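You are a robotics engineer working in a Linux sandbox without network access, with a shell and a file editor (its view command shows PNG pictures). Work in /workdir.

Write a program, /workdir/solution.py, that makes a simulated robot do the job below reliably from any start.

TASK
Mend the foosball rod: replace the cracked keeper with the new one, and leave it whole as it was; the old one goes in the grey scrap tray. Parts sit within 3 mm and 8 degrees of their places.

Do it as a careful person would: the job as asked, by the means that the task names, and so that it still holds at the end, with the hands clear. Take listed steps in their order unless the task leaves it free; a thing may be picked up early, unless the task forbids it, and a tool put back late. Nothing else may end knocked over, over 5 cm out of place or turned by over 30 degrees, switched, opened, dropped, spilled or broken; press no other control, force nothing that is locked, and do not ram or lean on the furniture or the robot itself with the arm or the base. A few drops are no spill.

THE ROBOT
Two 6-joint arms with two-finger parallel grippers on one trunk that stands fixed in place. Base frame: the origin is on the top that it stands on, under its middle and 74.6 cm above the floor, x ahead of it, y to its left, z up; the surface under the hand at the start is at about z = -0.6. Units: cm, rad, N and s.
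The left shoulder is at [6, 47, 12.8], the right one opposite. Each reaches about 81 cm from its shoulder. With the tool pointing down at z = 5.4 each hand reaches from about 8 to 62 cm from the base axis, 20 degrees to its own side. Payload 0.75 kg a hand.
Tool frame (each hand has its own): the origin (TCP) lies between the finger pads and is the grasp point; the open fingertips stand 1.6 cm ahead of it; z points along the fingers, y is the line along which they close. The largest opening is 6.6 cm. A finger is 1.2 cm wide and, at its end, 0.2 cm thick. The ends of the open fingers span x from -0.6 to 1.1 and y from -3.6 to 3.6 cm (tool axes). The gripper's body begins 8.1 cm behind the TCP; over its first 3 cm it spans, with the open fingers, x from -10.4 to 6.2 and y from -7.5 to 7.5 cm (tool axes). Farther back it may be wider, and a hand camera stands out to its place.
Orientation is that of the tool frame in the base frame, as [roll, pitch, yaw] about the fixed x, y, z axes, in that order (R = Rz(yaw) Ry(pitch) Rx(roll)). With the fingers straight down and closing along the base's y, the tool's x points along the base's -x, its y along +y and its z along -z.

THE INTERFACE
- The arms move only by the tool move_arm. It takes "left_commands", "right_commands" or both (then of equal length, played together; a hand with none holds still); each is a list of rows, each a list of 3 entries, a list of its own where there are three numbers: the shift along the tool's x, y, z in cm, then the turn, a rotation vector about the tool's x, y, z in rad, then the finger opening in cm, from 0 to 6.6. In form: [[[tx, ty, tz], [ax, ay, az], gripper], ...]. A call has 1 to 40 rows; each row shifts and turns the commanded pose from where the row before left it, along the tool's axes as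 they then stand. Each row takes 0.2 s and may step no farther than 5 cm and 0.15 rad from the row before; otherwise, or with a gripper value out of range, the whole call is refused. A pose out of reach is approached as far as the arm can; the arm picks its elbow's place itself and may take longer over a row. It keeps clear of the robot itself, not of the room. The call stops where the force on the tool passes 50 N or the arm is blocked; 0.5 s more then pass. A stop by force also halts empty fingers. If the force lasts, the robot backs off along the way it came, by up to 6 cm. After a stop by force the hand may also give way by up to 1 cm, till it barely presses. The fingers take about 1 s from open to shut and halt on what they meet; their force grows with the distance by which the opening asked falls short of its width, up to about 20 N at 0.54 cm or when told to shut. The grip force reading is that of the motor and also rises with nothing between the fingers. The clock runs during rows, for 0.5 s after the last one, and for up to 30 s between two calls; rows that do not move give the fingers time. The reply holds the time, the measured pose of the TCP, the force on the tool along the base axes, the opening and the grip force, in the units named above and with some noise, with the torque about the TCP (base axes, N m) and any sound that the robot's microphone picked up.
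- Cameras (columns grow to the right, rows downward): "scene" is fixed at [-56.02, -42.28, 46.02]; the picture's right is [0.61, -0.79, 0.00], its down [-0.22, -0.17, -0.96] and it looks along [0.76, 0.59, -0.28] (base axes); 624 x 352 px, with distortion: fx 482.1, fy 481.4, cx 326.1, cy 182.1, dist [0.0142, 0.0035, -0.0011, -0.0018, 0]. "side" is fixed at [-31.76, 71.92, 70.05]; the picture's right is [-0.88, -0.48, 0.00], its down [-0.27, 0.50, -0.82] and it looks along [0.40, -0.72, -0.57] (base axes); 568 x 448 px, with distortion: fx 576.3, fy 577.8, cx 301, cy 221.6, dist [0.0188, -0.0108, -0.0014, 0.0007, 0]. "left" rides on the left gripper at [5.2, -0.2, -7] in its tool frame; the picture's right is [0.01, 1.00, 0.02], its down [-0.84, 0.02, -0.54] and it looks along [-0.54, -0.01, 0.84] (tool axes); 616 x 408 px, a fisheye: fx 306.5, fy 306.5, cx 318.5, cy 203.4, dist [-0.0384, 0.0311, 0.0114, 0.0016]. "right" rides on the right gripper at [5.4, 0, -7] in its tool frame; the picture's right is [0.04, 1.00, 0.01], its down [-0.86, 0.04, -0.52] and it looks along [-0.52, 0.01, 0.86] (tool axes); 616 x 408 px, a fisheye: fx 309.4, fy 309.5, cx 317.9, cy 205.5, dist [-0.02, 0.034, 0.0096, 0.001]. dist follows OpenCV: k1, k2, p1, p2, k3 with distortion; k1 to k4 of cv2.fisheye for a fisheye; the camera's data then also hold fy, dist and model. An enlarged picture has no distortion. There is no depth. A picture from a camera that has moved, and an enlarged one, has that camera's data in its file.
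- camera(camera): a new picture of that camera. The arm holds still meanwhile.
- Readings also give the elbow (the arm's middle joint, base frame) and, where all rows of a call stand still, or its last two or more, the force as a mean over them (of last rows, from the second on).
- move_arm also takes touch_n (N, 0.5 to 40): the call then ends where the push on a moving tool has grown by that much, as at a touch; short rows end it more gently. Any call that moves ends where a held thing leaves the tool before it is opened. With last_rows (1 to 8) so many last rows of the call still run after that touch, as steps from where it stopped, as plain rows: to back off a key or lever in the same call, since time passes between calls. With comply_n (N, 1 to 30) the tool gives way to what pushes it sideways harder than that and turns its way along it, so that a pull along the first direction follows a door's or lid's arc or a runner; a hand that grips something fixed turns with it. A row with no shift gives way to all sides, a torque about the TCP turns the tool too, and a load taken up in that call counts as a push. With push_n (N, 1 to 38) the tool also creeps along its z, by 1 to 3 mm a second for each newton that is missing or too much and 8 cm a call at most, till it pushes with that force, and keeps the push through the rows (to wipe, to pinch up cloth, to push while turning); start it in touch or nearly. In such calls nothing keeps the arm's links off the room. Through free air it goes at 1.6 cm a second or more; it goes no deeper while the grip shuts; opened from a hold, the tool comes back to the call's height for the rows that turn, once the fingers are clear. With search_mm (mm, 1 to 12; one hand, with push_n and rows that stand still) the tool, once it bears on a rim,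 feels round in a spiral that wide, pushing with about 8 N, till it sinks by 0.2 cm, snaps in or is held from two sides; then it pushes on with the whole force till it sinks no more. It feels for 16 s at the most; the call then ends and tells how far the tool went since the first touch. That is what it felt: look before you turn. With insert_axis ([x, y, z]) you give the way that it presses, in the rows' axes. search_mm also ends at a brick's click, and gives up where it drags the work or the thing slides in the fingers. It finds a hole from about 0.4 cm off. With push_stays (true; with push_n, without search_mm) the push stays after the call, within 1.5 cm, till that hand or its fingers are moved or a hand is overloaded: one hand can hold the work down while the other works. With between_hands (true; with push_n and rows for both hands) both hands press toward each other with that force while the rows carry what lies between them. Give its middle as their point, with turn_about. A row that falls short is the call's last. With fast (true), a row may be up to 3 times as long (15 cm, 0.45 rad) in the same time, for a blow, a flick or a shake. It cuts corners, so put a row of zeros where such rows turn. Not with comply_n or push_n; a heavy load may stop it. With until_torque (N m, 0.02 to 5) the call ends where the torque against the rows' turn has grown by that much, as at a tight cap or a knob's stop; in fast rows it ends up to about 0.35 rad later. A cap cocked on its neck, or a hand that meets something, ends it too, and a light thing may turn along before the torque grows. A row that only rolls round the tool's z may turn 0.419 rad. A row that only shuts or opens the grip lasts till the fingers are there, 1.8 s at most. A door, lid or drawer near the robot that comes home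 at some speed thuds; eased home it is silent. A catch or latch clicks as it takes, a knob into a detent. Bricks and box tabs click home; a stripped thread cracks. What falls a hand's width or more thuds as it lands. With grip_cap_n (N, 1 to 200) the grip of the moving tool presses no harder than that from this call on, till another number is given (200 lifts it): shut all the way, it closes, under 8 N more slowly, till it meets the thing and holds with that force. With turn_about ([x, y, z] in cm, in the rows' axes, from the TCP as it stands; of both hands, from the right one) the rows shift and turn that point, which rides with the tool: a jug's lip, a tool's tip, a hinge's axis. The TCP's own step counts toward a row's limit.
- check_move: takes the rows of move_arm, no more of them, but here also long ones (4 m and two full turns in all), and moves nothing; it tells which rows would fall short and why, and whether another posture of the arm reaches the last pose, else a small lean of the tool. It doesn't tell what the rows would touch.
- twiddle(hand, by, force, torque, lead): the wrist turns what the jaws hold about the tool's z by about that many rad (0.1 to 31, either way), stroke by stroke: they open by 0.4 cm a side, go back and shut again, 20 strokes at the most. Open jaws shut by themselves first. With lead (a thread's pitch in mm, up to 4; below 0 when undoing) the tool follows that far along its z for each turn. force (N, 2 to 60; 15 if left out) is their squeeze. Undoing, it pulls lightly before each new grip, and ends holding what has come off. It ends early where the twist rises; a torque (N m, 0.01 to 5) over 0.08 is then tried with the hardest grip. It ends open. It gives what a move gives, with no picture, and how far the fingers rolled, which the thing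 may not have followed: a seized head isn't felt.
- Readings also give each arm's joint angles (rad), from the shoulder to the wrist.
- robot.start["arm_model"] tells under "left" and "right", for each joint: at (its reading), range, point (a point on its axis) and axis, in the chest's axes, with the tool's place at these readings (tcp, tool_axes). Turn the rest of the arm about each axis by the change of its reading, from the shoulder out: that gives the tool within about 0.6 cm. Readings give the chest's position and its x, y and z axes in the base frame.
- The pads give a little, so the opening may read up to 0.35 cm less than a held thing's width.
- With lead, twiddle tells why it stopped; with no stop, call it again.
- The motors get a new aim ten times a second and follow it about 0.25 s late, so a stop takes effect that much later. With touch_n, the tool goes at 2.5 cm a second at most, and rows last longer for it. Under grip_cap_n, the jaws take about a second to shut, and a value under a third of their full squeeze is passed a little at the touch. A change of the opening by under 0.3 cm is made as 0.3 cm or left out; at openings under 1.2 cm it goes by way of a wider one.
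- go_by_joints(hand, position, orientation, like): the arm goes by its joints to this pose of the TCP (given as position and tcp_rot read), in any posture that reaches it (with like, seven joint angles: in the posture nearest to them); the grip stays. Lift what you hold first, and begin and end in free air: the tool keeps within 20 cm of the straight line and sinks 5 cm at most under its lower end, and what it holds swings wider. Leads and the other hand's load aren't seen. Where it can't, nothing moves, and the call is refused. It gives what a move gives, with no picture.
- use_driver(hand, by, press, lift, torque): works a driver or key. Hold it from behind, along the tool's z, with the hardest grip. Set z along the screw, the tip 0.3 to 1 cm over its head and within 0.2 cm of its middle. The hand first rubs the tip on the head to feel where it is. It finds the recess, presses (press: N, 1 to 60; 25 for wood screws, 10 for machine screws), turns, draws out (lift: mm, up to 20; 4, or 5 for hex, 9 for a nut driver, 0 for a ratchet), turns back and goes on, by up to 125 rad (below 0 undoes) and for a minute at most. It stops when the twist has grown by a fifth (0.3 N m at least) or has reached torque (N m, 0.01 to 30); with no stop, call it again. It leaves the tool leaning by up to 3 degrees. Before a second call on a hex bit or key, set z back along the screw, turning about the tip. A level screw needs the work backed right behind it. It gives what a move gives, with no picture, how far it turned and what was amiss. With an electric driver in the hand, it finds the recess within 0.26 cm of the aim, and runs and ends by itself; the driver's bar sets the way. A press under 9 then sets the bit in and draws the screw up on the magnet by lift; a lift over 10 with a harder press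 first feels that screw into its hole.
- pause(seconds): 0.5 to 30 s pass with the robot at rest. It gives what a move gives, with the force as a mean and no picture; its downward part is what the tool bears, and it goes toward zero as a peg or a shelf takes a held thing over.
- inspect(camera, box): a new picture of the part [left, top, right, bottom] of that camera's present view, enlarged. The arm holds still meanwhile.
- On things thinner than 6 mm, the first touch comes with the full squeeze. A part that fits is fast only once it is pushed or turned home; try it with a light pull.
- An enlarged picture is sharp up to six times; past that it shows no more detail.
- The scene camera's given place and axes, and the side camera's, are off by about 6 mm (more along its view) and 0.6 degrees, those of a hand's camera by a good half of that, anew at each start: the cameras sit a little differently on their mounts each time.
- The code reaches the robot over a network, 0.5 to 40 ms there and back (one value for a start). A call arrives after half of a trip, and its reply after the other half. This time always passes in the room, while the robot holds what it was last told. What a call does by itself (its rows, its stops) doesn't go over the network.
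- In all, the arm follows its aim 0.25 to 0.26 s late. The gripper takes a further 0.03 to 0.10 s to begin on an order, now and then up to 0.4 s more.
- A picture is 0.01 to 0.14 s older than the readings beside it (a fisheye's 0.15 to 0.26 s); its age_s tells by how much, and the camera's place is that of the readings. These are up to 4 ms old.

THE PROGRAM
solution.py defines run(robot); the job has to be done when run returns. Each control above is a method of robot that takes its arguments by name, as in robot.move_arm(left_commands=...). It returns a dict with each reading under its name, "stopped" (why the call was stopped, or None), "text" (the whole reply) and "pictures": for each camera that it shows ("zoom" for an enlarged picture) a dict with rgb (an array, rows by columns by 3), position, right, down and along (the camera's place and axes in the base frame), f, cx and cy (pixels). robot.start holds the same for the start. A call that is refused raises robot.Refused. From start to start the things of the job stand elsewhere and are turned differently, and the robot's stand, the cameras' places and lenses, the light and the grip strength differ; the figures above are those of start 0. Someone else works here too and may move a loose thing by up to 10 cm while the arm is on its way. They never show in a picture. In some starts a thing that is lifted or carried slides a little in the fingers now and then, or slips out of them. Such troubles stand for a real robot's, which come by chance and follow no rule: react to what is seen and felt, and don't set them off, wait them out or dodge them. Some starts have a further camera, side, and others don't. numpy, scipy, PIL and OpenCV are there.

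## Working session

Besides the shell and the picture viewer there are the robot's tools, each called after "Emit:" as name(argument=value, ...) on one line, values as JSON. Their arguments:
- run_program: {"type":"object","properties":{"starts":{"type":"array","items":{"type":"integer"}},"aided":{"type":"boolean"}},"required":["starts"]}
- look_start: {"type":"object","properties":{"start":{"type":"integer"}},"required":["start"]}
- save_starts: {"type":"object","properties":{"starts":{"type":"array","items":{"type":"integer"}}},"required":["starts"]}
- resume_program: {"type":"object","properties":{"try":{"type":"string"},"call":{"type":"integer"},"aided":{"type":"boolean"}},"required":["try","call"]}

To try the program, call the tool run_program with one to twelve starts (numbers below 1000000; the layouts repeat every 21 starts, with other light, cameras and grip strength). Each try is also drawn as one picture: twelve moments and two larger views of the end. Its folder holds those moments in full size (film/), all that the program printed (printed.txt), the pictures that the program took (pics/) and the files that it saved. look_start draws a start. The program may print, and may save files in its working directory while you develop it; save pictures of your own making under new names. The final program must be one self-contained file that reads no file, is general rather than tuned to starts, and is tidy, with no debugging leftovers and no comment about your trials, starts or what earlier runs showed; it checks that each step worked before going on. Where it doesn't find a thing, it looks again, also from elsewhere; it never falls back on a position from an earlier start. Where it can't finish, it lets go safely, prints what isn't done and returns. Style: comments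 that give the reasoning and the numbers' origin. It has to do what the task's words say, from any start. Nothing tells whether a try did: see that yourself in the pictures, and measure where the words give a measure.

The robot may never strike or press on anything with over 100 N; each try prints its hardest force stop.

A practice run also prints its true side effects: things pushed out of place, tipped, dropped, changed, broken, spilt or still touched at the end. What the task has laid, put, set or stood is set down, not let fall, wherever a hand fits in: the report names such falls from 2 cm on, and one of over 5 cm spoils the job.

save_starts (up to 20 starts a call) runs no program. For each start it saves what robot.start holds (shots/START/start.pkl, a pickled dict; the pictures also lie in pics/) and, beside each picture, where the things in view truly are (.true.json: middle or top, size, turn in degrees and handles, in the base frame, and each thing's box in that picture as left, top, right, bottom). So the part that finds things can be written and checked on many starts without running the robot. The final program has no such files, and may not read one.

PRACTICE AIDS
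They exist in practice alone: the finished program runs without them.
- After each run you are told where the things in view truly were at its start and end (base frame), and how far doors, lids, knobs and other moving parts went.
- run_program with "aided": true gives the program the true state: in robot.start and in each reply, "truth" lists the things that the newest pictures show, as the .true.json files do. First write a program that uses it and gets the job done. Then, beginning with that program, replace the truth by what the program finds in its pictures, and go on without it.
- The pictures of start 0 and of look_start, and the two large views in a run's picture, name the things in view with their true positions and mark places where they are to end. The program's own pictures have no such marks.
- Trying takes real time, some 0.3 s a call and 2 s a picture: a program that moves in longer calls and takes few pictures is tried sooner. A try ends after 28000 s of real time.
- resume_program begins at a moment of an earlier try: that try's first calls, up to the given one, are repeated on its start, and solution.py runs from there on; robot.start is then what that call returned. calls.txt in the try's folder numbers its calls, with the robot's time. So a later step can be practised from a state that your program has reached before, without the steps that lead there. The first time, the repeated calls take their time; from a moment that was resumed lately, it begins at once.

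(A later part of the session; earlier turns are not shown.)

```bash
cd /workdir && ls . src tools dev runs && wc -l src/* && cat src/a_geom.py src/b_things.py
```

```text
.:
dev
old
pics
runs
shots
solution.py
src
start0
tools

dev:
__pycache__
armerr.py
crop.py
dims.json
dims.py
drift.py
fit1.py
fitf.py
fitf2.py
gripview.py
hook.py
kin0.py
plot.py
replay.py
show.py
sol.py
t1.py
t2.py
t3.py
t4.py
views15.pkl
x1.py

runs:
002_start15
004_start15
005_start15
006_start0
006_start10
006_start12
006_start14
006_start16
006_start19
006_start2
006_start4
006_start5
006_start6
006_start8
006_start9
007_start13
007_start18
008_start13
008_start18
009_start15
010_start15
011_start15

src:
a_geom.py
b_things.py
c_world.py
d_vision.py
e_arm.py
f_eyes.py
g_job.py

tools:
build.py
ed.py
mont.py
pics.py
summ.py
tiles.py
  169 src/a_geom.py
  118 src/b_things.py
  179 src/c_world.py
  230 src/d_vision.py
  220 src/e_arm.py
  116 src/f_eyes.py
  368 src/g_job.py
 1400 total
import functools
import itertools
from types import SimpleNamespace

import cv2
import numpy as np
from scipy.spatial import ConvexHull
from scipy.spatial.transform import Rotation

X, Y, Z = np.eye(3)
DEG = np.pi / 180


# ---------------------------------------------------------------------------
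# Poses are 4 x 4 matrices; small motions are 6-vectors (shift in cm, turn in
# rad). These helpers also take stacks of them.
# ---------------------------------------------------------------------------

def pose(axes=np.eye(3), place=(0, 0, 0)):
    result = np.zeros(np.broadcast_shapes(np.shape(axes)[:-2], np.shape(place)[:-1]) + (4, 4))
    result[..., :3, :3], result[..., :3, 3], result[..., 3, 3] = axes, place, 1
    return result


def shift(place):
    return pose(place=place)


def spin(vector):
    axes = Rotation.from_rotvec(np.array(vector, float).reshape(-1, 3)).as_matrix()
    return pose(axes.reshape(np.shape(vector) + (3,)))


def inv(frame):
    return np.linalg.inv(frame)


def apply(frame, points):
    return np.atleast_2d(points) @ frame[..., :3, :3].swapaxes(-1, -2) + frame[..., None, :3, 3]


def nudged(frame, motion):
    """The frame after a motion given in its own axes."""
    return frame @ shift(motion[..., :3]) @ spin(motion[..., 3:])


def offset(frame, other):
    """The motion, in the frame's own axes, that takes it to the other."""
    step = inv(frame) @ other
    turn = Rotation.from_matrix(step[..., :3, :3].reshape(-1, 3, 3)).as_rotvec()
    return np.concatenate([step[..., :3, 3], turn.reshape(step.shape[:-2] + (3,))], axis=-1)


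def adjoint(frame):
    """Maps a small motion in the frame's axes to the same motion in its parent's."""
    result = np.zeros((6, 6))
    result[:3, :3] = result[3:, 3:] = frame[:3, :3]
    result[:3, 3:] = np.cross(frame[:3, 3], frame[:3, :3].T).T
    return result


def length(vectors):
    return np.sqrt(np.einsum("...i,...i", vectors, vectors))


def unit(vectors):
    return vectors / (length(vectors)[..., None] + 1e-12)


# ---------------------------------------------------------------------------
# Shapes: unions of convex solids. Their edges are matched to the pictures, and
# the arms keep clear of them.
# ---------------------------------------------------------------------------

BOUNDS = unit(np.array([d for d in itertools.product((-1., 0., 1.), repeat=3) if any(d)]))


class Solid:
    """The convex hull of some points, in one colour (None: it isn't matched)."""

    def __init__(self, points, colour=None):
        hull = ConvexHull(points)
        self.colour = colour
        self.corners = hull.points[hull.vertices]
        self.middle = (self.corners.min(0) + self.corners.max(0)) / 2
        self.radius = length(self.corners - self.middle).max()
        self.bounds = (self.corners @ BOUNDS.T).max(0)
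        self.planes = np.unique(hull.equations.round(6), axis=0)
        face, side = np.nonzero(hull.neighbors > np.arange(len(hull.neighbors))[:, None])
        # An edge is its two ends and the normals of the two faces that meet there.
        edges = np.stack([hull.points[hull.simplices[face, (side + 1) % 3]],
                          hull.points[hull.simplices[face, (side + 2) % 3]],
                          hull.equations[face, :3],
                          hull.equations[hull.neighbors[face, side], :3]], axis=1)
        self.edges = edges[length(edges[:, 2] - edges[:, 3]) > 1e-4]

    def entry(self, eye, rays):
        """How far each unit ray from the eye runs before it enters (inf: it misses)."""
        result = np.full(len(rays), np.inf)
        way = self.middle - eye
        near = way @ way - (rays @ way) ** 2 < self.radius ** 2
        if near.any():
            # Shrunk by 0.04 mm, so that a solid doesn't hide its own outline.
            height = self.planes[:, :3] @ eye + self.planes[:, 3] + 0.004
            rate = rays[near] @ self.planes[:, :3].T + 1e-12
            first = np.where(rate < 0, -height / rate, -np.inf).max(1)
            last = np.where(rate > 0, -height / rate, np.inf).min(1)
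            result[near] = np.where((first < last) & (first > 0), first, np.inf)
        return result

    def distance(self, points):
        """A lower bound on the points' distance from the solid; below 0 inside."""
        return (points @ BOUNDS.T - self.bounds).max(-1)


def block(xs, ys, zs, colour=None, cut=0.0, bevel=0.0):
    """A box with its upright edges cut off and its top and bottom bevelled."""
    points = []
    for z, inset in (zs[0], bevel), (zs[0] + bevel, 0), (zs[1] - bevel, 0), (zs[1], bevel):
        corner = max(cut - 0.59 * inset, 0)  # 0.59 = 2 - sqrt(2), for a cut at 45 degrees
        for x, sx in (xs[0] + inset, 1), (xs[1] - inset, -1):
            for y, sy in (ys[0] + inset, 1), (ys[1] - inset, -1):
                points += [(x + sx * corner, y, z), (x, y + sy * corner, z)]
    return Solid(points, colour)


def ring(axis, height, radius, sides=36, middle=(0, 0, 0)):
    angles = np.arange(sides)[:, None] * 2 * np.pi / sides
    across = np.cos(angles) * np.roll(axis, 1) + np.sin(angles) * np.roll(axis, 2)
    return np.asarray(middle) + height * axis + radius * across


def turned(axis, profile, colour=None, sides=36, middle=(0, 0, 0)):
    """A solid of revolution; the profile lists (height, radius)."""
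    return Solid(np.vstack([ring(axis, h, r, sides, middle) for h, r in profile]), colour)


def ball(middle, radius, colour):
    angles = np.linspace(0.1, np.pi - 0.1, 14)
    return turned(Z, zip(radius * np.cos(angles), radius * np.sin(angles)), colour, 24, middle)


def rim(points, normal):
    """A closed line on a face, such as a hole's mouth, in the form of edges."""
    normals = np.tile(normal, (len(points), 1))
    return np.stack([points, np.roll(points, 1, axis=0), normals, normals], axis=1)


class Shape:
    def __init__(self, solids, rims=()):
        self.solids = solids
        drawn = [s for s in solids if s.colour]
        self.edges = np.concatenate([np.zeros((0, 4, 3))] + [s.edges for s in drawn] + list(rims))
        self.colours = np.array([s.colour for s in drawn for _ in s.edges]
                                + [PLAIN for line in rims for _ in line], int)
        self.middles = np.array([s.middle for s in drawn for _ in s.edges]
                                + [line[:, 0].mean(0) for line in rims for _ in line])
        # Facets of round parts meet at under 20 degrees and draw no line; rims do.
        bend = length(self.edges[:, 2] - self.edges[:, 3])
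        self.sharp = (bend > 20 * DEG) | (bend == 0)
        self.corners = np.vstack([s.corners for s in solids])

    def skin(self):
        """Points along all edges, about 1 cm apart, to test for clearance."""
        points = np.vstack([np.linspace(a, b, 2 + int(length(a - b)))
                            for solid in self.solids for a, b in solid.edges[:, :2]])
        points = points[np.argsort(-length(points - points.mean(0)))]
        return points[np.unique((points / 0.8).round(), axis=0, return_index=True)[1]]
# ---------------------------------------------------------------------------
# The things. Sizes are in cm, measured on enlarged pictures from several sides.
# The stand's frame lies on the rod's axis in the middle of the keeper's seat,
# with x toward the bumper, y the way the pin goes in, and z up.
# ---------------------------------------------------------------------------

PLAIN, RED, FADED, YELLOW, BLUE, BLACK, PALE = range(1, 8)
TABLE = -10.0
ROD_END = 13.5


def keeper_shape(shirt):
    """Origin in the middle of the bore, which runs along x; z points to the head."""
    return Shape(
        [block((-1.8, 1.8), (-1.4, 1.4), (-2.65, 1.95), shirt, 0.3, 0.3),
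         turned(Z, [(1.95, 0.6), (2.6, 0.6)], shirt, 24),
         ball((0, 0, 3.34), 1.15, shirt),
         block((-1.4, 1.4), (-1.05, 1.05), (-4.6, -2.68), PALE, 0.3, 0.25),
         turned(Z, [(-7.25, 0.62), (-4.6, 0.62)], shirt, 24, (-0.55, 0, 0)),
         turned(Z, [(-7.25, 0.62), (-4.6, 0.62)], shirt, 24, (0.55, 0, 0)),
         block((-1.2, 1.2), (-1.0, 1.0), (-8.65, -7.25), BLACK, 0.2, 0.2)],
        [rim(ring(X, side * 1.8, 0.84), side * X) for side in (-1, 1)]
        + [rim(ring(Y, side * 1.4, 0.43), side * Y) for side in (-1, 1)])


def tray_shape(size):
    """Origin on the table under its middle; x runs along it."""
    x, y, z, wall = size * np.array([8.6, 6.05, 3.55, 0.3])
    return Shape([block((-x, x), sorted((s * y, s * (y - wall))), (0, z), PALE) for s in (-1, 1)]
                 + [block(sorted((s * x, s * (x - wall))), (-y, y), (0, z), PALE) for s in (-1, 1)])


@functools.lru_cache(maxsize=None)
def hand_shape(gap):
    """The gripper in tool axes. Only the fingers' ends are matched to pictures."""
    def finger(side, sections, colour=None):
        return Solid([(x, side * (gap / 2 + y), z) for z, xs, ys in sections
                      for x in xs for y in ys], colour)
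    end = [(1.6, (-0.17, 0.85), (0.02, 0.18)), (-3.2, (-1.8, 1.8), (0.45, 2.3))]
    # The root overlaps the end, and so hides the seam between them.
    root = [(-2.9, (-1.8, 1.8), (0.4, 2.3)), (-5.5, (-2.7, 2.5), (0.4, 2.6)),
            (-8.1, (-2.2, 2.2), (0.4, 2.6))]
    return Shape([finger(side, end, BLACK) for side in (-1, 1)]
                 + [finger(side, root) for side in (-1, 1)]
                 + [block((-2.8, 2.8), (-7.5, 7.5), (-11.3, -8.1)),  # rail
                    block((-10.4, -3), (-2.4, 2.4), (-15, -9.8)),  # housing on its back
                    block((3, 6.2), (-1.2, 1.2), (-9.5, -7.6)),  # camera
                    block((-3, 3), (-3, 3), (-22.5, -11.3))])  # motors, up to the wrist


STAND = Shape([
    block((-19.85, -9.48), (-5.0, 5.0), (-9.6, -9.19), BLUE, 0.3, 0.2),  # plate
    block((-16.5, -12.83), (-1.8, 1.8), (-9.5, -1.65), BLUE, 0.3, 0.3),  # column
    block((-16.85, -12.48), (-2.6, 2.6), (-1.95, -0.1), BLUE, 0.3, 0.3),  # clamp
    block((-16.85, -12.48), (-2.6, 2.6), (0.1, 1.95), BLUE, 0.3, 0.3),
    turned(X, [(-4.6, 1.29), (-4.4, 1.49), (-2.03, 1.49), (-1.83, 1.29)], BLACK),  # collar
    turned(X, [(-24, 0.79), (ROD_END, 0.79)]),  # the rod mirrors the room and has no sure edge
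    turned(X, [(-34, 1.9), (-23, 1.9)], sides=12)])  # handle
# The pin's origin is in the middle of its head, the bumper's in its own middle;
# both go home along their own -x, as the keeper does.
PIN = Shape([turned(X, [(-0.8, 0.84), (-0.69, 0.95), (0.69, 0.95), (0.8, 0.84)], YELLOW, 8),
             turned(X, [(-3.5, 0.13), (-2.9, 0.3), (-0.8, 0.3)], PLAIN, 24)])
BUMPER = Shape([turned(X, [(-1.69, 1.59), (1.44, 1.59), (1.69, 1.34)], BLACK)],
               [rim(ring(X, -1.69, 1.05), -X)])
# The robot's own post, in the base frame: foot, hub, and a pole that leans back.
POST = Shape([turned(Z, [(-1, 5.2), (6.5, 4.8)], sides=12),
              turned(Z, [(6.5, 3.2), (10.5, 2.6)], sides=12)]
             + [Solid(np.vstack([ring(Z, z, 2.2, 12, (-0.38 * (z - 9), 0, 0))
                                 for z in (low, low + 5)])) for low in range(9, 44, 5)])
FOREARM = Shape([block((-3.4, 3.4), (-3.4, 3.4), (0, 12)), block((-2, 2), (-2, 2), (12, 32))])


def turns(axis, degrees):
    return spin(np.outer(degrees, axis) * DEG)


def combined(*stacks):
    """Every product of one pose from each stack."""
    return functools.reduce(lambda a, b: (a.reshape(-1, 1, 4, 4) @ b).reshape(-1, 4, 4), stacks)


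def grasps(closings, depth):
    """Tool poses in a part's frame: from its +z, tilted about the closing line, with
    the hand either way round. The pads meet the part so far beyond the TCP."""
    return combined(closings, turns(Y, range(-90, 91, 15)), turns(Z, [0, 180]),
                    spin(np.pi * X) @ shift((-0.2, 0, -depth)))


def resting(height, turn, yaws):
    return shift((TABLE + height) * Z) @ turns(Z, yaws) @ turn


def keeper_part(shirt):
    # One that lies on its chest or back is taken by its sides, below the bore.
    closings = np.array([pose(), shift(-1.7 * Z) @ spin(90 * DEG * Z)])
    return SimpleNamespace(
        shape=keeper_shape(shirt), seat=pose(), stroke=ROD_END + 1.8, alike=turns(Z, [0, 180]),
        grasps=grasps(closings, 0.6),
        rests=[resting(8.65, pose(), range(0, 360, 30)),
               resting(1.4, spin(90 * DEG * X), range(0, 360, 12)),
               resting(1.8, spin(90 * DEG * Y), range(0, 360, 12))])


# A part has its seat on the stand, the stroke that frees it, the turns that leave
# it alike, and its ways to rest on the table, the one it is best taken from first.
PARTS = {
    "old": keeper_part(FADED),
    "new": keeper_part(RED),
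    "pin": SimpleNamespace(
        shape=PIN, seat=shift(-2.32 * Y) @ spin(-90 * DEG * Z), stroke=2.6,
        alike=turns(X, range(0, 360, 45)), grasps=grasps(turns(X, np.arange(22.5, 360, 45)), 0.95),
        rests=[resting(0.88, spin(22.5 * DEG * X), range(0, 360, 20)),
               resting(0.8, spin(90 * DEG * Y), [0, 22])]),
    "bumper": SimpleNamespace(
        shape=BUMPER, seat=shift(12.56 * X), stroke=ROD_END - 10.87,
        alike=turns(X, range(0, 360, 30)), grasps=grasps(turns(X, range(0, 360, 30)), 0.5),
        rests=[resting(1.59, pose(), range(0, 360, 20)), resting(1.69, spin(90 * DEG * Y), [0]),
               resting(1.69, spin(-90 * DEG * Y), [0])])}
```

```bash
cd /workdir && cat src/c_world.py src/d_vision.py
```

```text
# ---------------------------------------------------------------------------
# What is known of the room: a tree of frames under one Kalman filter.
# ---------------------------------------------------------------------------

HANDS = ("left", "right")
JOINTS = [0, 1, 3, 4, 5, 6]  # the third of the seven listed angles is no joint on this arm


def read_tool(reply, hand):
    axes = Rotation.from_euler("xyz", reply[hand + "_tcp_rot"]).as_matrix()
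    return pose(axes, reply[hand + "_position"])


def read_camera(picture):
    axes = np.column_stack([picture["right"], picture["down"], picture["along"]])
    return pose(Rotation.from_matrix(axes).as_matrix(), picture["position"])


class Chain:
    """An arm's kinematics, for one posture or a stack of them."""

    def __init__(self, model, chest):
        self.at = np.array(model["at"])[JOINTS]
        self.low, self.high = np.array(model["range"])[JOINTS].T
        self.points = np.array(model["point"])[JOINTS] + chest
        self.axes = unit(np.array(model["axis"])[JOINTS])
        axes = Rotation.from_matrix(np.array(model["tool_axes"]).T).as_matrix()
        self.end = pose(axes, model["tcp"] + chest)

    def forward(self, angles):
        """The tool's pose, and each joint's point and axis."""
        turns = shift(self.points) @ spin(self.axes * (angles - self.at)[..., None]) \
            @ shift(-self.points)
        links = np.stack(list(itertools.accumulate(np.moveaxis(turns, -3, 0), np.matmul)), -3)
        return (links[..., 5, :, :] @ self.end, (links @ shift(self.points))[..., :3, 3],
                (links[..., :3, :3] @ self.axes[:, :, None])[..., 0])

    def tool(self, angles):
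        return self.forward(angles)[0]

    def rates(self, angles):
        """The tool's pose, and its motion in its own axes per radian of each joint."""
        tool, points, axes = self.forward(angles)
        sweep = np.cross(axes, tool[..., None, :3, 3] - points)
        both = np.concatenate([sweep @ tool[..., :3, :3], axes @ tool[..., :3, :3]], -1)
        return tool, both.swapaxes(-1, -2)

    def solve(self, goals, seed):
        """Angles for each goal, by damped Newton steps; nan where it is out of reach."""
        angles = np.broadcast_to(seed, goals.shape[:-2] + (6,)).copy()
        lever = np.repeat([1.0, 20.0], 3)  # turns count by the hand's length
        for _ in range(30):
            tool, rates = self.rates(angles)
            miss, rates = offset(tool, goals) * lever, rates * lever[:, None]
            if np.abs(miss).max() < 1e-3:
                break
            back = rates.swapaxes(-1, -2)
            step = np.linalg.solve(back @ rates + 0.05 * np.eye(6), back @ miss[..., None])[..., 0]
            angles += step / np.maximum(np.abs(step).max(-1, keepdims=True) / 0.5, 1)
        angles = (angles + np.pi) % (2 * np.pi) - np.pi
        return np.where(length(miss)[..., None] < 0.02, angles, np.nan)

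    def leeway(self, angles):
        """How far, in rad, a posture is from the joints' ends, from a stretched
        elbow and from a straight wrist, where the tool can't be steered well."""
        room = np.minimum(angles - self.low, self.high - angles).min(-1)
        return np.nan_to_num(np.min([room, angles[..., 2] - 0.3, angles[..., 4] - 0.15], 0), nan=-1)


def spread(cm, rad):
    return np.r_[np.broadcast_to(cm, 3), np.broadcast_to(rad, 3)]


class World:
    """Each frame has a pose in its parent and six error terms in the filter.

    A hand's frame hangs on its arm's, whose terms are the offsets between the
    joints' readings and their true angles. So every picture that shows a known
    thing also calibrates the camera and the arm that took it.
    """

    def __init__(self, start):
        self.frames, self.covariance = {}, np.zeros((0, 0))
        self.chains, self.angles, self.offsets, self.mounts = {}, {}, {}, {}
        self.put("post", None, pose(), spread(0, 0), POST)
        for hand in HANDS:
            self.chains[hand] = Chain(start["arm_model"][hand], np.array(start["chest position"]))
            self.angles[hand] = np.array(start[hand + "_joint angles"])[JOINTS]
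            self.offsets[hand] = np.zeros(6)
            self.mounts[hand] = inv(read_tool(start, hand)) @ read_camera(start["pictures"][hand])
            # Offsets of this size give the stated 2 to 6 degrees at the fingers.
            self.put(hand + " arm", None, pose(), [0.02, 0.025, 0.025, 0.035, 0.045, 0.035])
            self.put(hand, hand + " arm", pose(), spread(0.03, 0.002), hand_shape(6.6))
            self.put(hand + " eye", hand, self.mounts[hand], spread(0.3, 0.006))
            self.put(hand + " forearm", None, pose(), spread(0, 0), FOREARM)
            self.follow(hand, read_tool(start, hand))
        self.fixed = [camera for camera in start["pictures"] if camera not in HANDS]
        for camera in self.fixed:  # stated: off by 6 mm, more along the view, and 0.6 degrees
            self.put(camera + " eye", None, read_camera(start["pictures"][camera]),
                     spread(0.8, 0.011))

    def put(self, name, parent, local, doubt, shape=None):
        """Sets a frame afresh, with these standard errors along its parent's axes."""
        if name not in self.frames:
            count = len(self.covariance)
            self.frames[name] = SimpleNamespace(terms=slice(count, count + 6), shape=None)
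            self.covariance = np.pad(self.covariance, (0, 6))
        frame = self.frames[name]
        frame.parent, frame.local, frame.shape = parent, local, shape
        self.covariance[frame.terms] = self.covariance[:, frame.terms] = 0
        self.loosen(name, doubt)

    def loosen(self, name, doubt):
        frame = self.frames[name]
        axes = np.kron(np.eye(2), frame.local[:3, :3])
        self.covariance[frame.terms, frame.terms] += (axes.T * np.square(doubt)) @ axes

    def trace(self, name, trial=None):
        """A frame's pose in the base frame and its motion per error term."""
        if name is None:
            return pose(), np.zeros((6, len(self.covariance)))
        frame = self.frames[name]
        above, rates = self.trace(frame.parent, trial)
        change = np.zeros(6) if trial is None else trial[frame.terms]
        if name.endswith(" arm"):
            hand = name.split()[0]
            local, own = self.chains[hand].rates(self.angles[hand] + self.offsets[hand] + change)
        else:
            local, own = nudged(frame.local, change), np.eye(6)
        rates = adjoint(inv(local)) @ rates
        rates[:, frame.terms] = own
        return above @ local, rates

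    def between(self, origin, name, trial=None):
        """The same as trace, but as seen from another frame."""
        (first, first_rates), (second, rates) = self.trace(origin, trial), self.trace(name, trial)
        local = inv(first) @ second
        return local, rates - adjoint(inv(local)) @ first_rates

    def place(self, name, origin=None):
        return self.between(origin, name)[0]

    def doubt(self, name, origin):
        rates = self.between(origin, name)[1]
        return np.sqrt(np.abs(np.diag(rates @ self.covariance @ rates.T)))

    def attach(self, name, parent):
        """From now on the frame rides with this parent."""
        frame, mapping = self.frames[name], np.eye(len(self.covariance))
        frame.local, mapping[frame.terms] = self.between(parent, name)
        frame.parent = parent
        self.covariance = mapping @ self.covariance @ mapping.T

    def accept(self, change, covariance):
        self.covariance = (covariance + covariance.T) / 2
        for name, frame in self.frames.items():
            if name.endswith(" arm"):
                self.offsets[name.split()[0]] += change[frame.terms]
            else:
                frame.local = nudged(frame.local, change[frame.terms])

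    def follow(self, hand, reading, joints=None):
        """Takes in a new reading of the tool, which is steadier than the joints' own."""
        chain, frame = self.chains[hand], self.frames[hand]
        angles = chain.solve(reading, self.angles[hand] if joints is None else joints)
        # What the offsets don't explain (0.4 mm, 2 mrad) changes over half a radian.
        keep = np.exp(-length(angles - self.angles[hand]) / 0.5 - 0.005)
        frame.local = nudged(pose(), keep * offset(pose(), frame.local))
        self.covariance[frame.terms] *= keep
        self.covariance[:, frame.terms] *= keep
        self.loosen(hand, spread(0.04, 0.002) * np.sqrt(1 - keep ** 2))
        self.angles[hand] = angles
        _, points, axes = chain.forward(angles + self.offsets[hand])
        back = unit(np.cross(axes[4], np.cross(points[2] - points[4], axes[4])))
        self.frames[hand + " forearm"].local = pose(
            np.column_stack([np.cross(axes[4], back), axes[4], back]), points[4])

    def bodies(self):
        return [name for name, frame in self.frames.items() if frame.shape]
# ---------------------------------------------------------------------------
# Seeing: a shape's outline is drawn where the filter expects it, and is moved
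# onto the picture's edges, first by a search and then by least squares.
# ---------------------------------------------------------------------------

RANDOM = np.random.default_rng(0)


def ramp(values, zero, one):
    return np.clip((values - zero) / (one - zero), 0, 1)


class View:
    """An enlarged picture, which has no distortion, and maps made of it."""

    def __init__(self, camera, picture):
        self.eye = camera + " eye"
        self.f, self.centre = picture["f"], np.array([picture["cx"], picture["cy"]])
        self.rgb = cv2.GaussianBlur(picture["rgb"].astype(np.float32), (0, 0), 0.7)
        self.size = np.array(self.rgb.shape[1::-1])
        # Soft classes from ratios of the channels, since light and cast differ.
        red, green, blue = np.moveaxis(self.rgb + 8, 2, 0)
        top = np.maximum(np.maximum(red, green), blue)
        low = np.minimum(np.minimum(red, green), blue)
        bright = top / np.percentile(top[::8, ::8], 85)
        self.colours = np.zeros((8,) + top.shape, np.float32)
        self.colours[RED] = ramp(green / red, 0.6, 0.43)
        self.colours[FADED] = ramp(green / red, 0.85, 0.6)
        self.colours[YELLOW] = ramp(blue / green, 0.55, 0.25) * ramp(green / red, 0.55, 0.7)
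        self.colours[BLUE] = ramp(red / blue, 1.0, 0.75)
        self.colours[BLACK] = ramp(bright, 0.5, 0.27) * ramp(low / top, 0.4, 0.6)
        self.colours[PALE] = ramp(low / top, 0.55, 0.8) * ramp(bright, 0.25, 0.45)
        self.levels = {}

    def project(self, points):
        return points[..., :2] / np.maximum(points[..., 2:], 0.5) * self.f + self.centre

    def holds(self, pixels, margin=-3):
        return ((pixels >= -margin) & (pixels < self.size + margin)).all(-1)

    def flow(self, points):
        """Pixels that these points move per small motion in the camera's axes."""
        depth = points[:, 2, None, None]
        slide = (np.eye(2, 3) - points[:, :2, None] / depth * Z) * self.f / depth
        return np.concatenate([slide, np.cross(points[:, None], slide)], 2)

    def level(self, step):
        """Edge directions and colours in cells of so many pixels, with an empty border."""
        if step not in self.levels:
            def coarse(layer):
                small = cv2.resize(layer, None, fx=1 / step, fy=1 / step,
                                   interpolation=cv2.INTER_AREA)
                return np.pad(cv2.GaussianBlur(small, (0, 0), 1.5), 1)
            dx, dy = cv2.Sobel(self.rgb, -1, 1, 0) / 8, cv2.Sobel(self.rgb, -1, 0, 1) / 8
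            xx, yy, xy = (np.einsum("ijk,ijk->ij", *pair) for pair in ((dx, dx), (dy, dy), (dx, dy)))
            # Directions go by their double angle, so that clutter averages to nothing.
            norm = (xx + yy + 30) / min(step / 2 + 0.5, 3)
            self.levels[step] = (coarse((xx - yy) / norm), coarse(2 * xy / norm),
                                 np.array([coarse(layer) for layer in self.colours]))
        return self.levels[step]

    def likeness(self, line, pixels, step):
        """How well an outline fits at each of many sets of pixels: it should run
        along edges, with its colour on the inside only."""
        cosine, sine, colours = self.level(step)
        rows, columns = cosine.shape

        def cells(inward):
            at = ((pixels + 0.5) / step + (1 - inward * line.normals)).astype(np.int32)
            return at[..., 1].clip(0, rows - 1) * columns + at[..., 0].clip(0, columns - 1)
        (nx, ny), on, layers = line.normals.T, cells(0), line.colours * rows * columns
        return (cosine.take(on) * (nx * nx - ny * ny) + sine.take(on) * 2 * nx * ny
                + colours.take(layers + cells(2)) - 0.7 * colours.take(layers + cells(-2))).mean(-1)

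    def edges_near(self, line, reach):
        """Along each normal: where edges lie, in pixels, and how much each is believed."""
        steps = np.arange(-reach - 2.5, reach + 2.6, 0.5)
        rays = line.pixels[:, None] + steps[:, None] * line.normals[:, None]
        along = line.normals[:, None, ::-1] * (1, -1)
        profile = sum(cv2.remap(self.rgb, (rays + side * along).astype(np.float32), None,
                                cv2.INTER_LINEAR, borderMode=cv2.BORDER_REPLICATE)
                      for side in (-2, -1, 0, 1, 2)) / 5
        slope = length(profile[:, 6:-4] - profile[:, 4:-6])
        slope = np.pad(slope, ((0, 0), (1, 1)), constant_values=1e3)
        before, slope, after = slope[:, :-2], slope[:, 1:-1], slope[:, 2:]
        peaks = (slope > before) & (slope >= after)
        places = steps[5:-5] + peaks * (before - after) / np.minimum(before + after - 2 * slope,
                                                                    -1e-6) / 4
        at = rays.round().astype(int).clip(0, self.size - 1)
        colour = self.colours[line.colours[:, None], at[..., 1], at[..., 0]]
        agrees = np.where(line.outer[:, None], ramp(colour[:, :-10] - 0.7 * colour[:, 10:],
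                                                    -0.4, 0.5), 1)
        return places, peaks * agrees * slope ** 2 / (slope ** 2 + 8 ** 2), colour[:, len(steps) // 2 - 5]


def outline(world, view, names, trial=None, most=200, margin=-3, hiders=None):
    """Samples of the bodies' visible edges: points in the camera's frame, pixels,
    outward normals, colours, and whether they lie on a solid's silhouette."""
    camera, parts = world.trace(view.eye, trial)[0], []
    for number, name in enumerate(names):
        shape, local = world.frames[name].shape, inv(camera) @ world.trace(name, trial)[0]
        facing = np.einsum("ik,ijk->ij", inv(local)[:3, 3] - shape.edges[:, 0],
                           shape.edges[:, 2:]) > 0
        outer = facing[:, 0] != facing[:, 1]
        shown = np.nonzero(outer | facing.all(1) & shape.sharp)[0]
        first, second = apply(local, shape.edges[shown, 0]), apply(local, shape.edges[shown, 1])
        spans = np.minimum(length(view.project(first) - view.project(second)), 900) + 1e-6
        ends = np.cumsum(spans)
        marks = np.arange(1, ends[-1], np.clip(ends[-1] / most, 2, 1600 / most))
        edge = np.searchsorted(ends, marks)
        way = (second - first)[edge]
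        points = first[edge] + way * ((ends[edge] - marks) / spans[edge])[:, None]
        pixels = view.project(points)
        normals = unit(view.project(points + 0.01 * unit(way)) - pixels)[:, ::-1] * (1, -1)
        inner = view.project(points + 0.01 * unit(apply(local, shape.middles[shown[edge]]) - points))
        normals *= np.sign(((pixels - inner) * normals).sum(1, keepdims=True))
        seen = (points[:, 2] > 1) & view.holds(pixels, margin)
        parts.append([values[seen] for values in (
            np.full(len(edge), number), points, pixels, normals,
            shape.colours[shown[edge]], outer[shown[edge]])])
    fields = [np.concatenate(values) for values in zip(*parts)]
    seen, rays, ranges = np.ones(len(fields[1]), bool), unit(fields[1]), length(fields[1])
    for name in hiders or world.bodies():
        eye = inv(world.trace(name, trial)[0]) @ camera
        for solid in world.frames[name].shape.solids:
            seen &= solid.entry(eye[:3, 3], rays @ eye[:3, :3].T) > ranges - 0.02
    labels = "bodies", "points", "pixels", "normals", "colours", "outer"
    return SimpleNamespace(**{label: values[seen] for label, values in zip(labels, fields)})


def silhouette(line, most=150):
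    """At most so many of the line's outer samples."""
    chosen = np.nonzero(line.outer)[0]
    chosen = chosen[::len(chosen) // most + 1]
    return SimpleNamespace(**{label: values[chosen] for label, values in vars(line).items()})


def search(world, view, names):
    """Tries poses drawn from the filter's doubt, ever closer round the best ones,
    and returns the error terms that explain the winner."""
    line = silhouette(outline(world, view, names, margin=20))
    if len(line.points) < 15:
        return None
    local, rates = world.between(view.eye, names[0])
    doubt = rates @ world.covariance @ rates.T + 1e-10 * np.eye(6)
    flow = (view.flow(line.points) @ adjoint(local)).reshape(-1, 6)
    metric = flow.T @ flow / len(flow)
    blur = np.sqrt(np.trace(metric @ doubt))
    if blur < 3:
        return np.zeros(len(world.covariance))
    points, trust = apply(inv(local), line.points), np.linalg.inv(doubt)
    tries = 1.5 * RANDOM.normal(size=(3000, 6)) @ np.linalg.cholesky(doubt).T
    # No cell is wider than a quarter of the doubt, nor so wide that the shape is lost.
    widest = min(blur / 4, length(line.pixels.std(0)) / 8)
    for step in [s for s in (8, 8, 4, 4, 2, 2) if s <= max(widest, 2)] + [1, 1]:
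        scores = view.likeness(line, view.project(apply(nudged(local, tries), points)), step)
        best = tries[np.argsort(0.003 * ((tries @ trust) * tries).sum(1) - scores)[:40]]
        stir = np.linalg.cholesky(np.linalg.inv(trust + metric / (0.8 * step) ** 2))
        tries = np.vstack([best, np.repeat(best, 20, 0) + RANDOM.normal(size=(800, 6)) @ stir.T])
    return world.covariance @ rates.T @ trust @ best[0]


def match(world, view, names):
    """Fits a group of bodies to a picture without changing the world. Returns the
    fit, with each body's share of silhouette that lies on an edge, or None if
    too little of them would show."""
    trial = search(world, view, names)
    if trial is None:
        return None
    for reach in 9, 5, 3:
        line = outline(world, view, names, trial)
        if line.outer.sum() < 15:
            return None
        places, beliefs, inside = view.edges_near(line, reach)
        flow = np.einsum("ni,nij->nj", line.normals, view.flow(line.points))
        rates, weights = np.zeros((len(flow), len(trial))), np.where(line.outer, 1.0, 0.5)
        for number, name in enumerate(names):
            local, motion = world.between(view.eye, name, trial)
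            own = line.bodies == number
            rates[own] = flow[own] @ adjoint(local) @ motion
            # Neighbouring samples share their errors: a body counts for 20 at most.
            weights[own] *= min(0.2, 20 / max(own.sum(), 1))
        slop = np.hypot(0.7, 0.02 * view.f / line.points[:, 2:])  # the shapes are true to 0.2 mm
        targets = places + (rates @ trial)[:, None]
        for width in np.geomspace(reach / 2, reach / 5, 6):
            misses, scale = targets - (rates @ trial)[:, None], np.maximum(width, slop)
            shares = beliefs * np.exp(-0.5 * (misses / scale) ** 2)
            shares *= weights[:, None] / (shares.sum(1, keepdims=True) + 0.1) / scale ** 2
            gain = np.eye(len(trial)) + world.covariance @ (rates.T * shares.sum(1)) @ rates
            trial = np.linalg.solve(gain, world.covariance @ (rates.T @ (shares * targets).sum(1)))
    hits = ramp((beliefs * (np.abs(misses) < 1.6 * slop)).max(1), 0.05, 0.3)
    groups = [line.outer & (line.bodies == number) for number in range(len(names))]
    whole = outline(world, view, names, trial, margin=1e4, hiders=names)
    return SimpleNamespace(
        shown=line.outer.sum() / whole.outer.sum(),
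        change=trial, covariance=np.linalg.solve(gain, world.covariance), line=line,
        quality=hits[line.outer].mean(), colour=inside[line.outer].mean(),
        shares={name: hits[own].mean() for name, own in zip(names, groups) if own.sum() >= 15})


def guesses(world, view, names, rests, count):
    """Sweeps the first body, with what hangs on it, over the table in each of its
    ways to rest (poses in its parent), and returns the likeliest poses."""
    frame = world.frames[names[0]]
    parent, camera = world.place(frame.parent), world.place(view.eye, frame.parent)
    # Everything that either hand could reach, in steps of 0.6 cm.
    grid = np.mgrid[-14:40:0.6, -36:36:0.6, 0:1].reshape(3, -1).T
    grid = apply(inv(parent), grid) * (1, 1, 0)
    middles = apply(inv(camera), grid + rests[0][:3, 3])
    shown = (middles[:, 2] > 5) & view.holds(view.project(middles), 10)
    if not shown.any():
        return []
    step = int(np.clip(round(0.25 * view.f / np.median(middles[shown, 2])), 1, 8))
    grid, before, found = grid[shown], frame.local, []
    # An outline keeps its form over a patch that is small beside the camera's distance.
    patches = np.unique((grid - grid.min(0)) // (0.5 * np.median(middles[shown, 2])), axis=0,
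                        return_inverse=True)[1].ravel()
    for patch, rest in itertools.product(range(patches.max() + 1), rests):
        places = grid[patches == patch]
        frame.local = shift(places.mean(0)) @ rest
        line = silhouette(outline(world, view, names, None, 100, 1e4, names), 50 * len(names))
        if len(line.points) >= 10:
            moved = line.points + ((places - places.mean(0)) @ camera[:3, :3])[:, None]
            scores = view.likeness(line, view.project(moved.astype(np.float32)), step)
            found += [(scores[i], shift(places[i]) @ rest) for i in np.argsort(-scores)[:30]]
    frame.local, best = before, []
    for _, guess in sorted(found, key=lambda pair: -pair[0]):
        if len(best) < count and all(length(guess[:3, 3] - other[:3, 3]) > 3 for other in best):
            best.append(guess)
    return best
```

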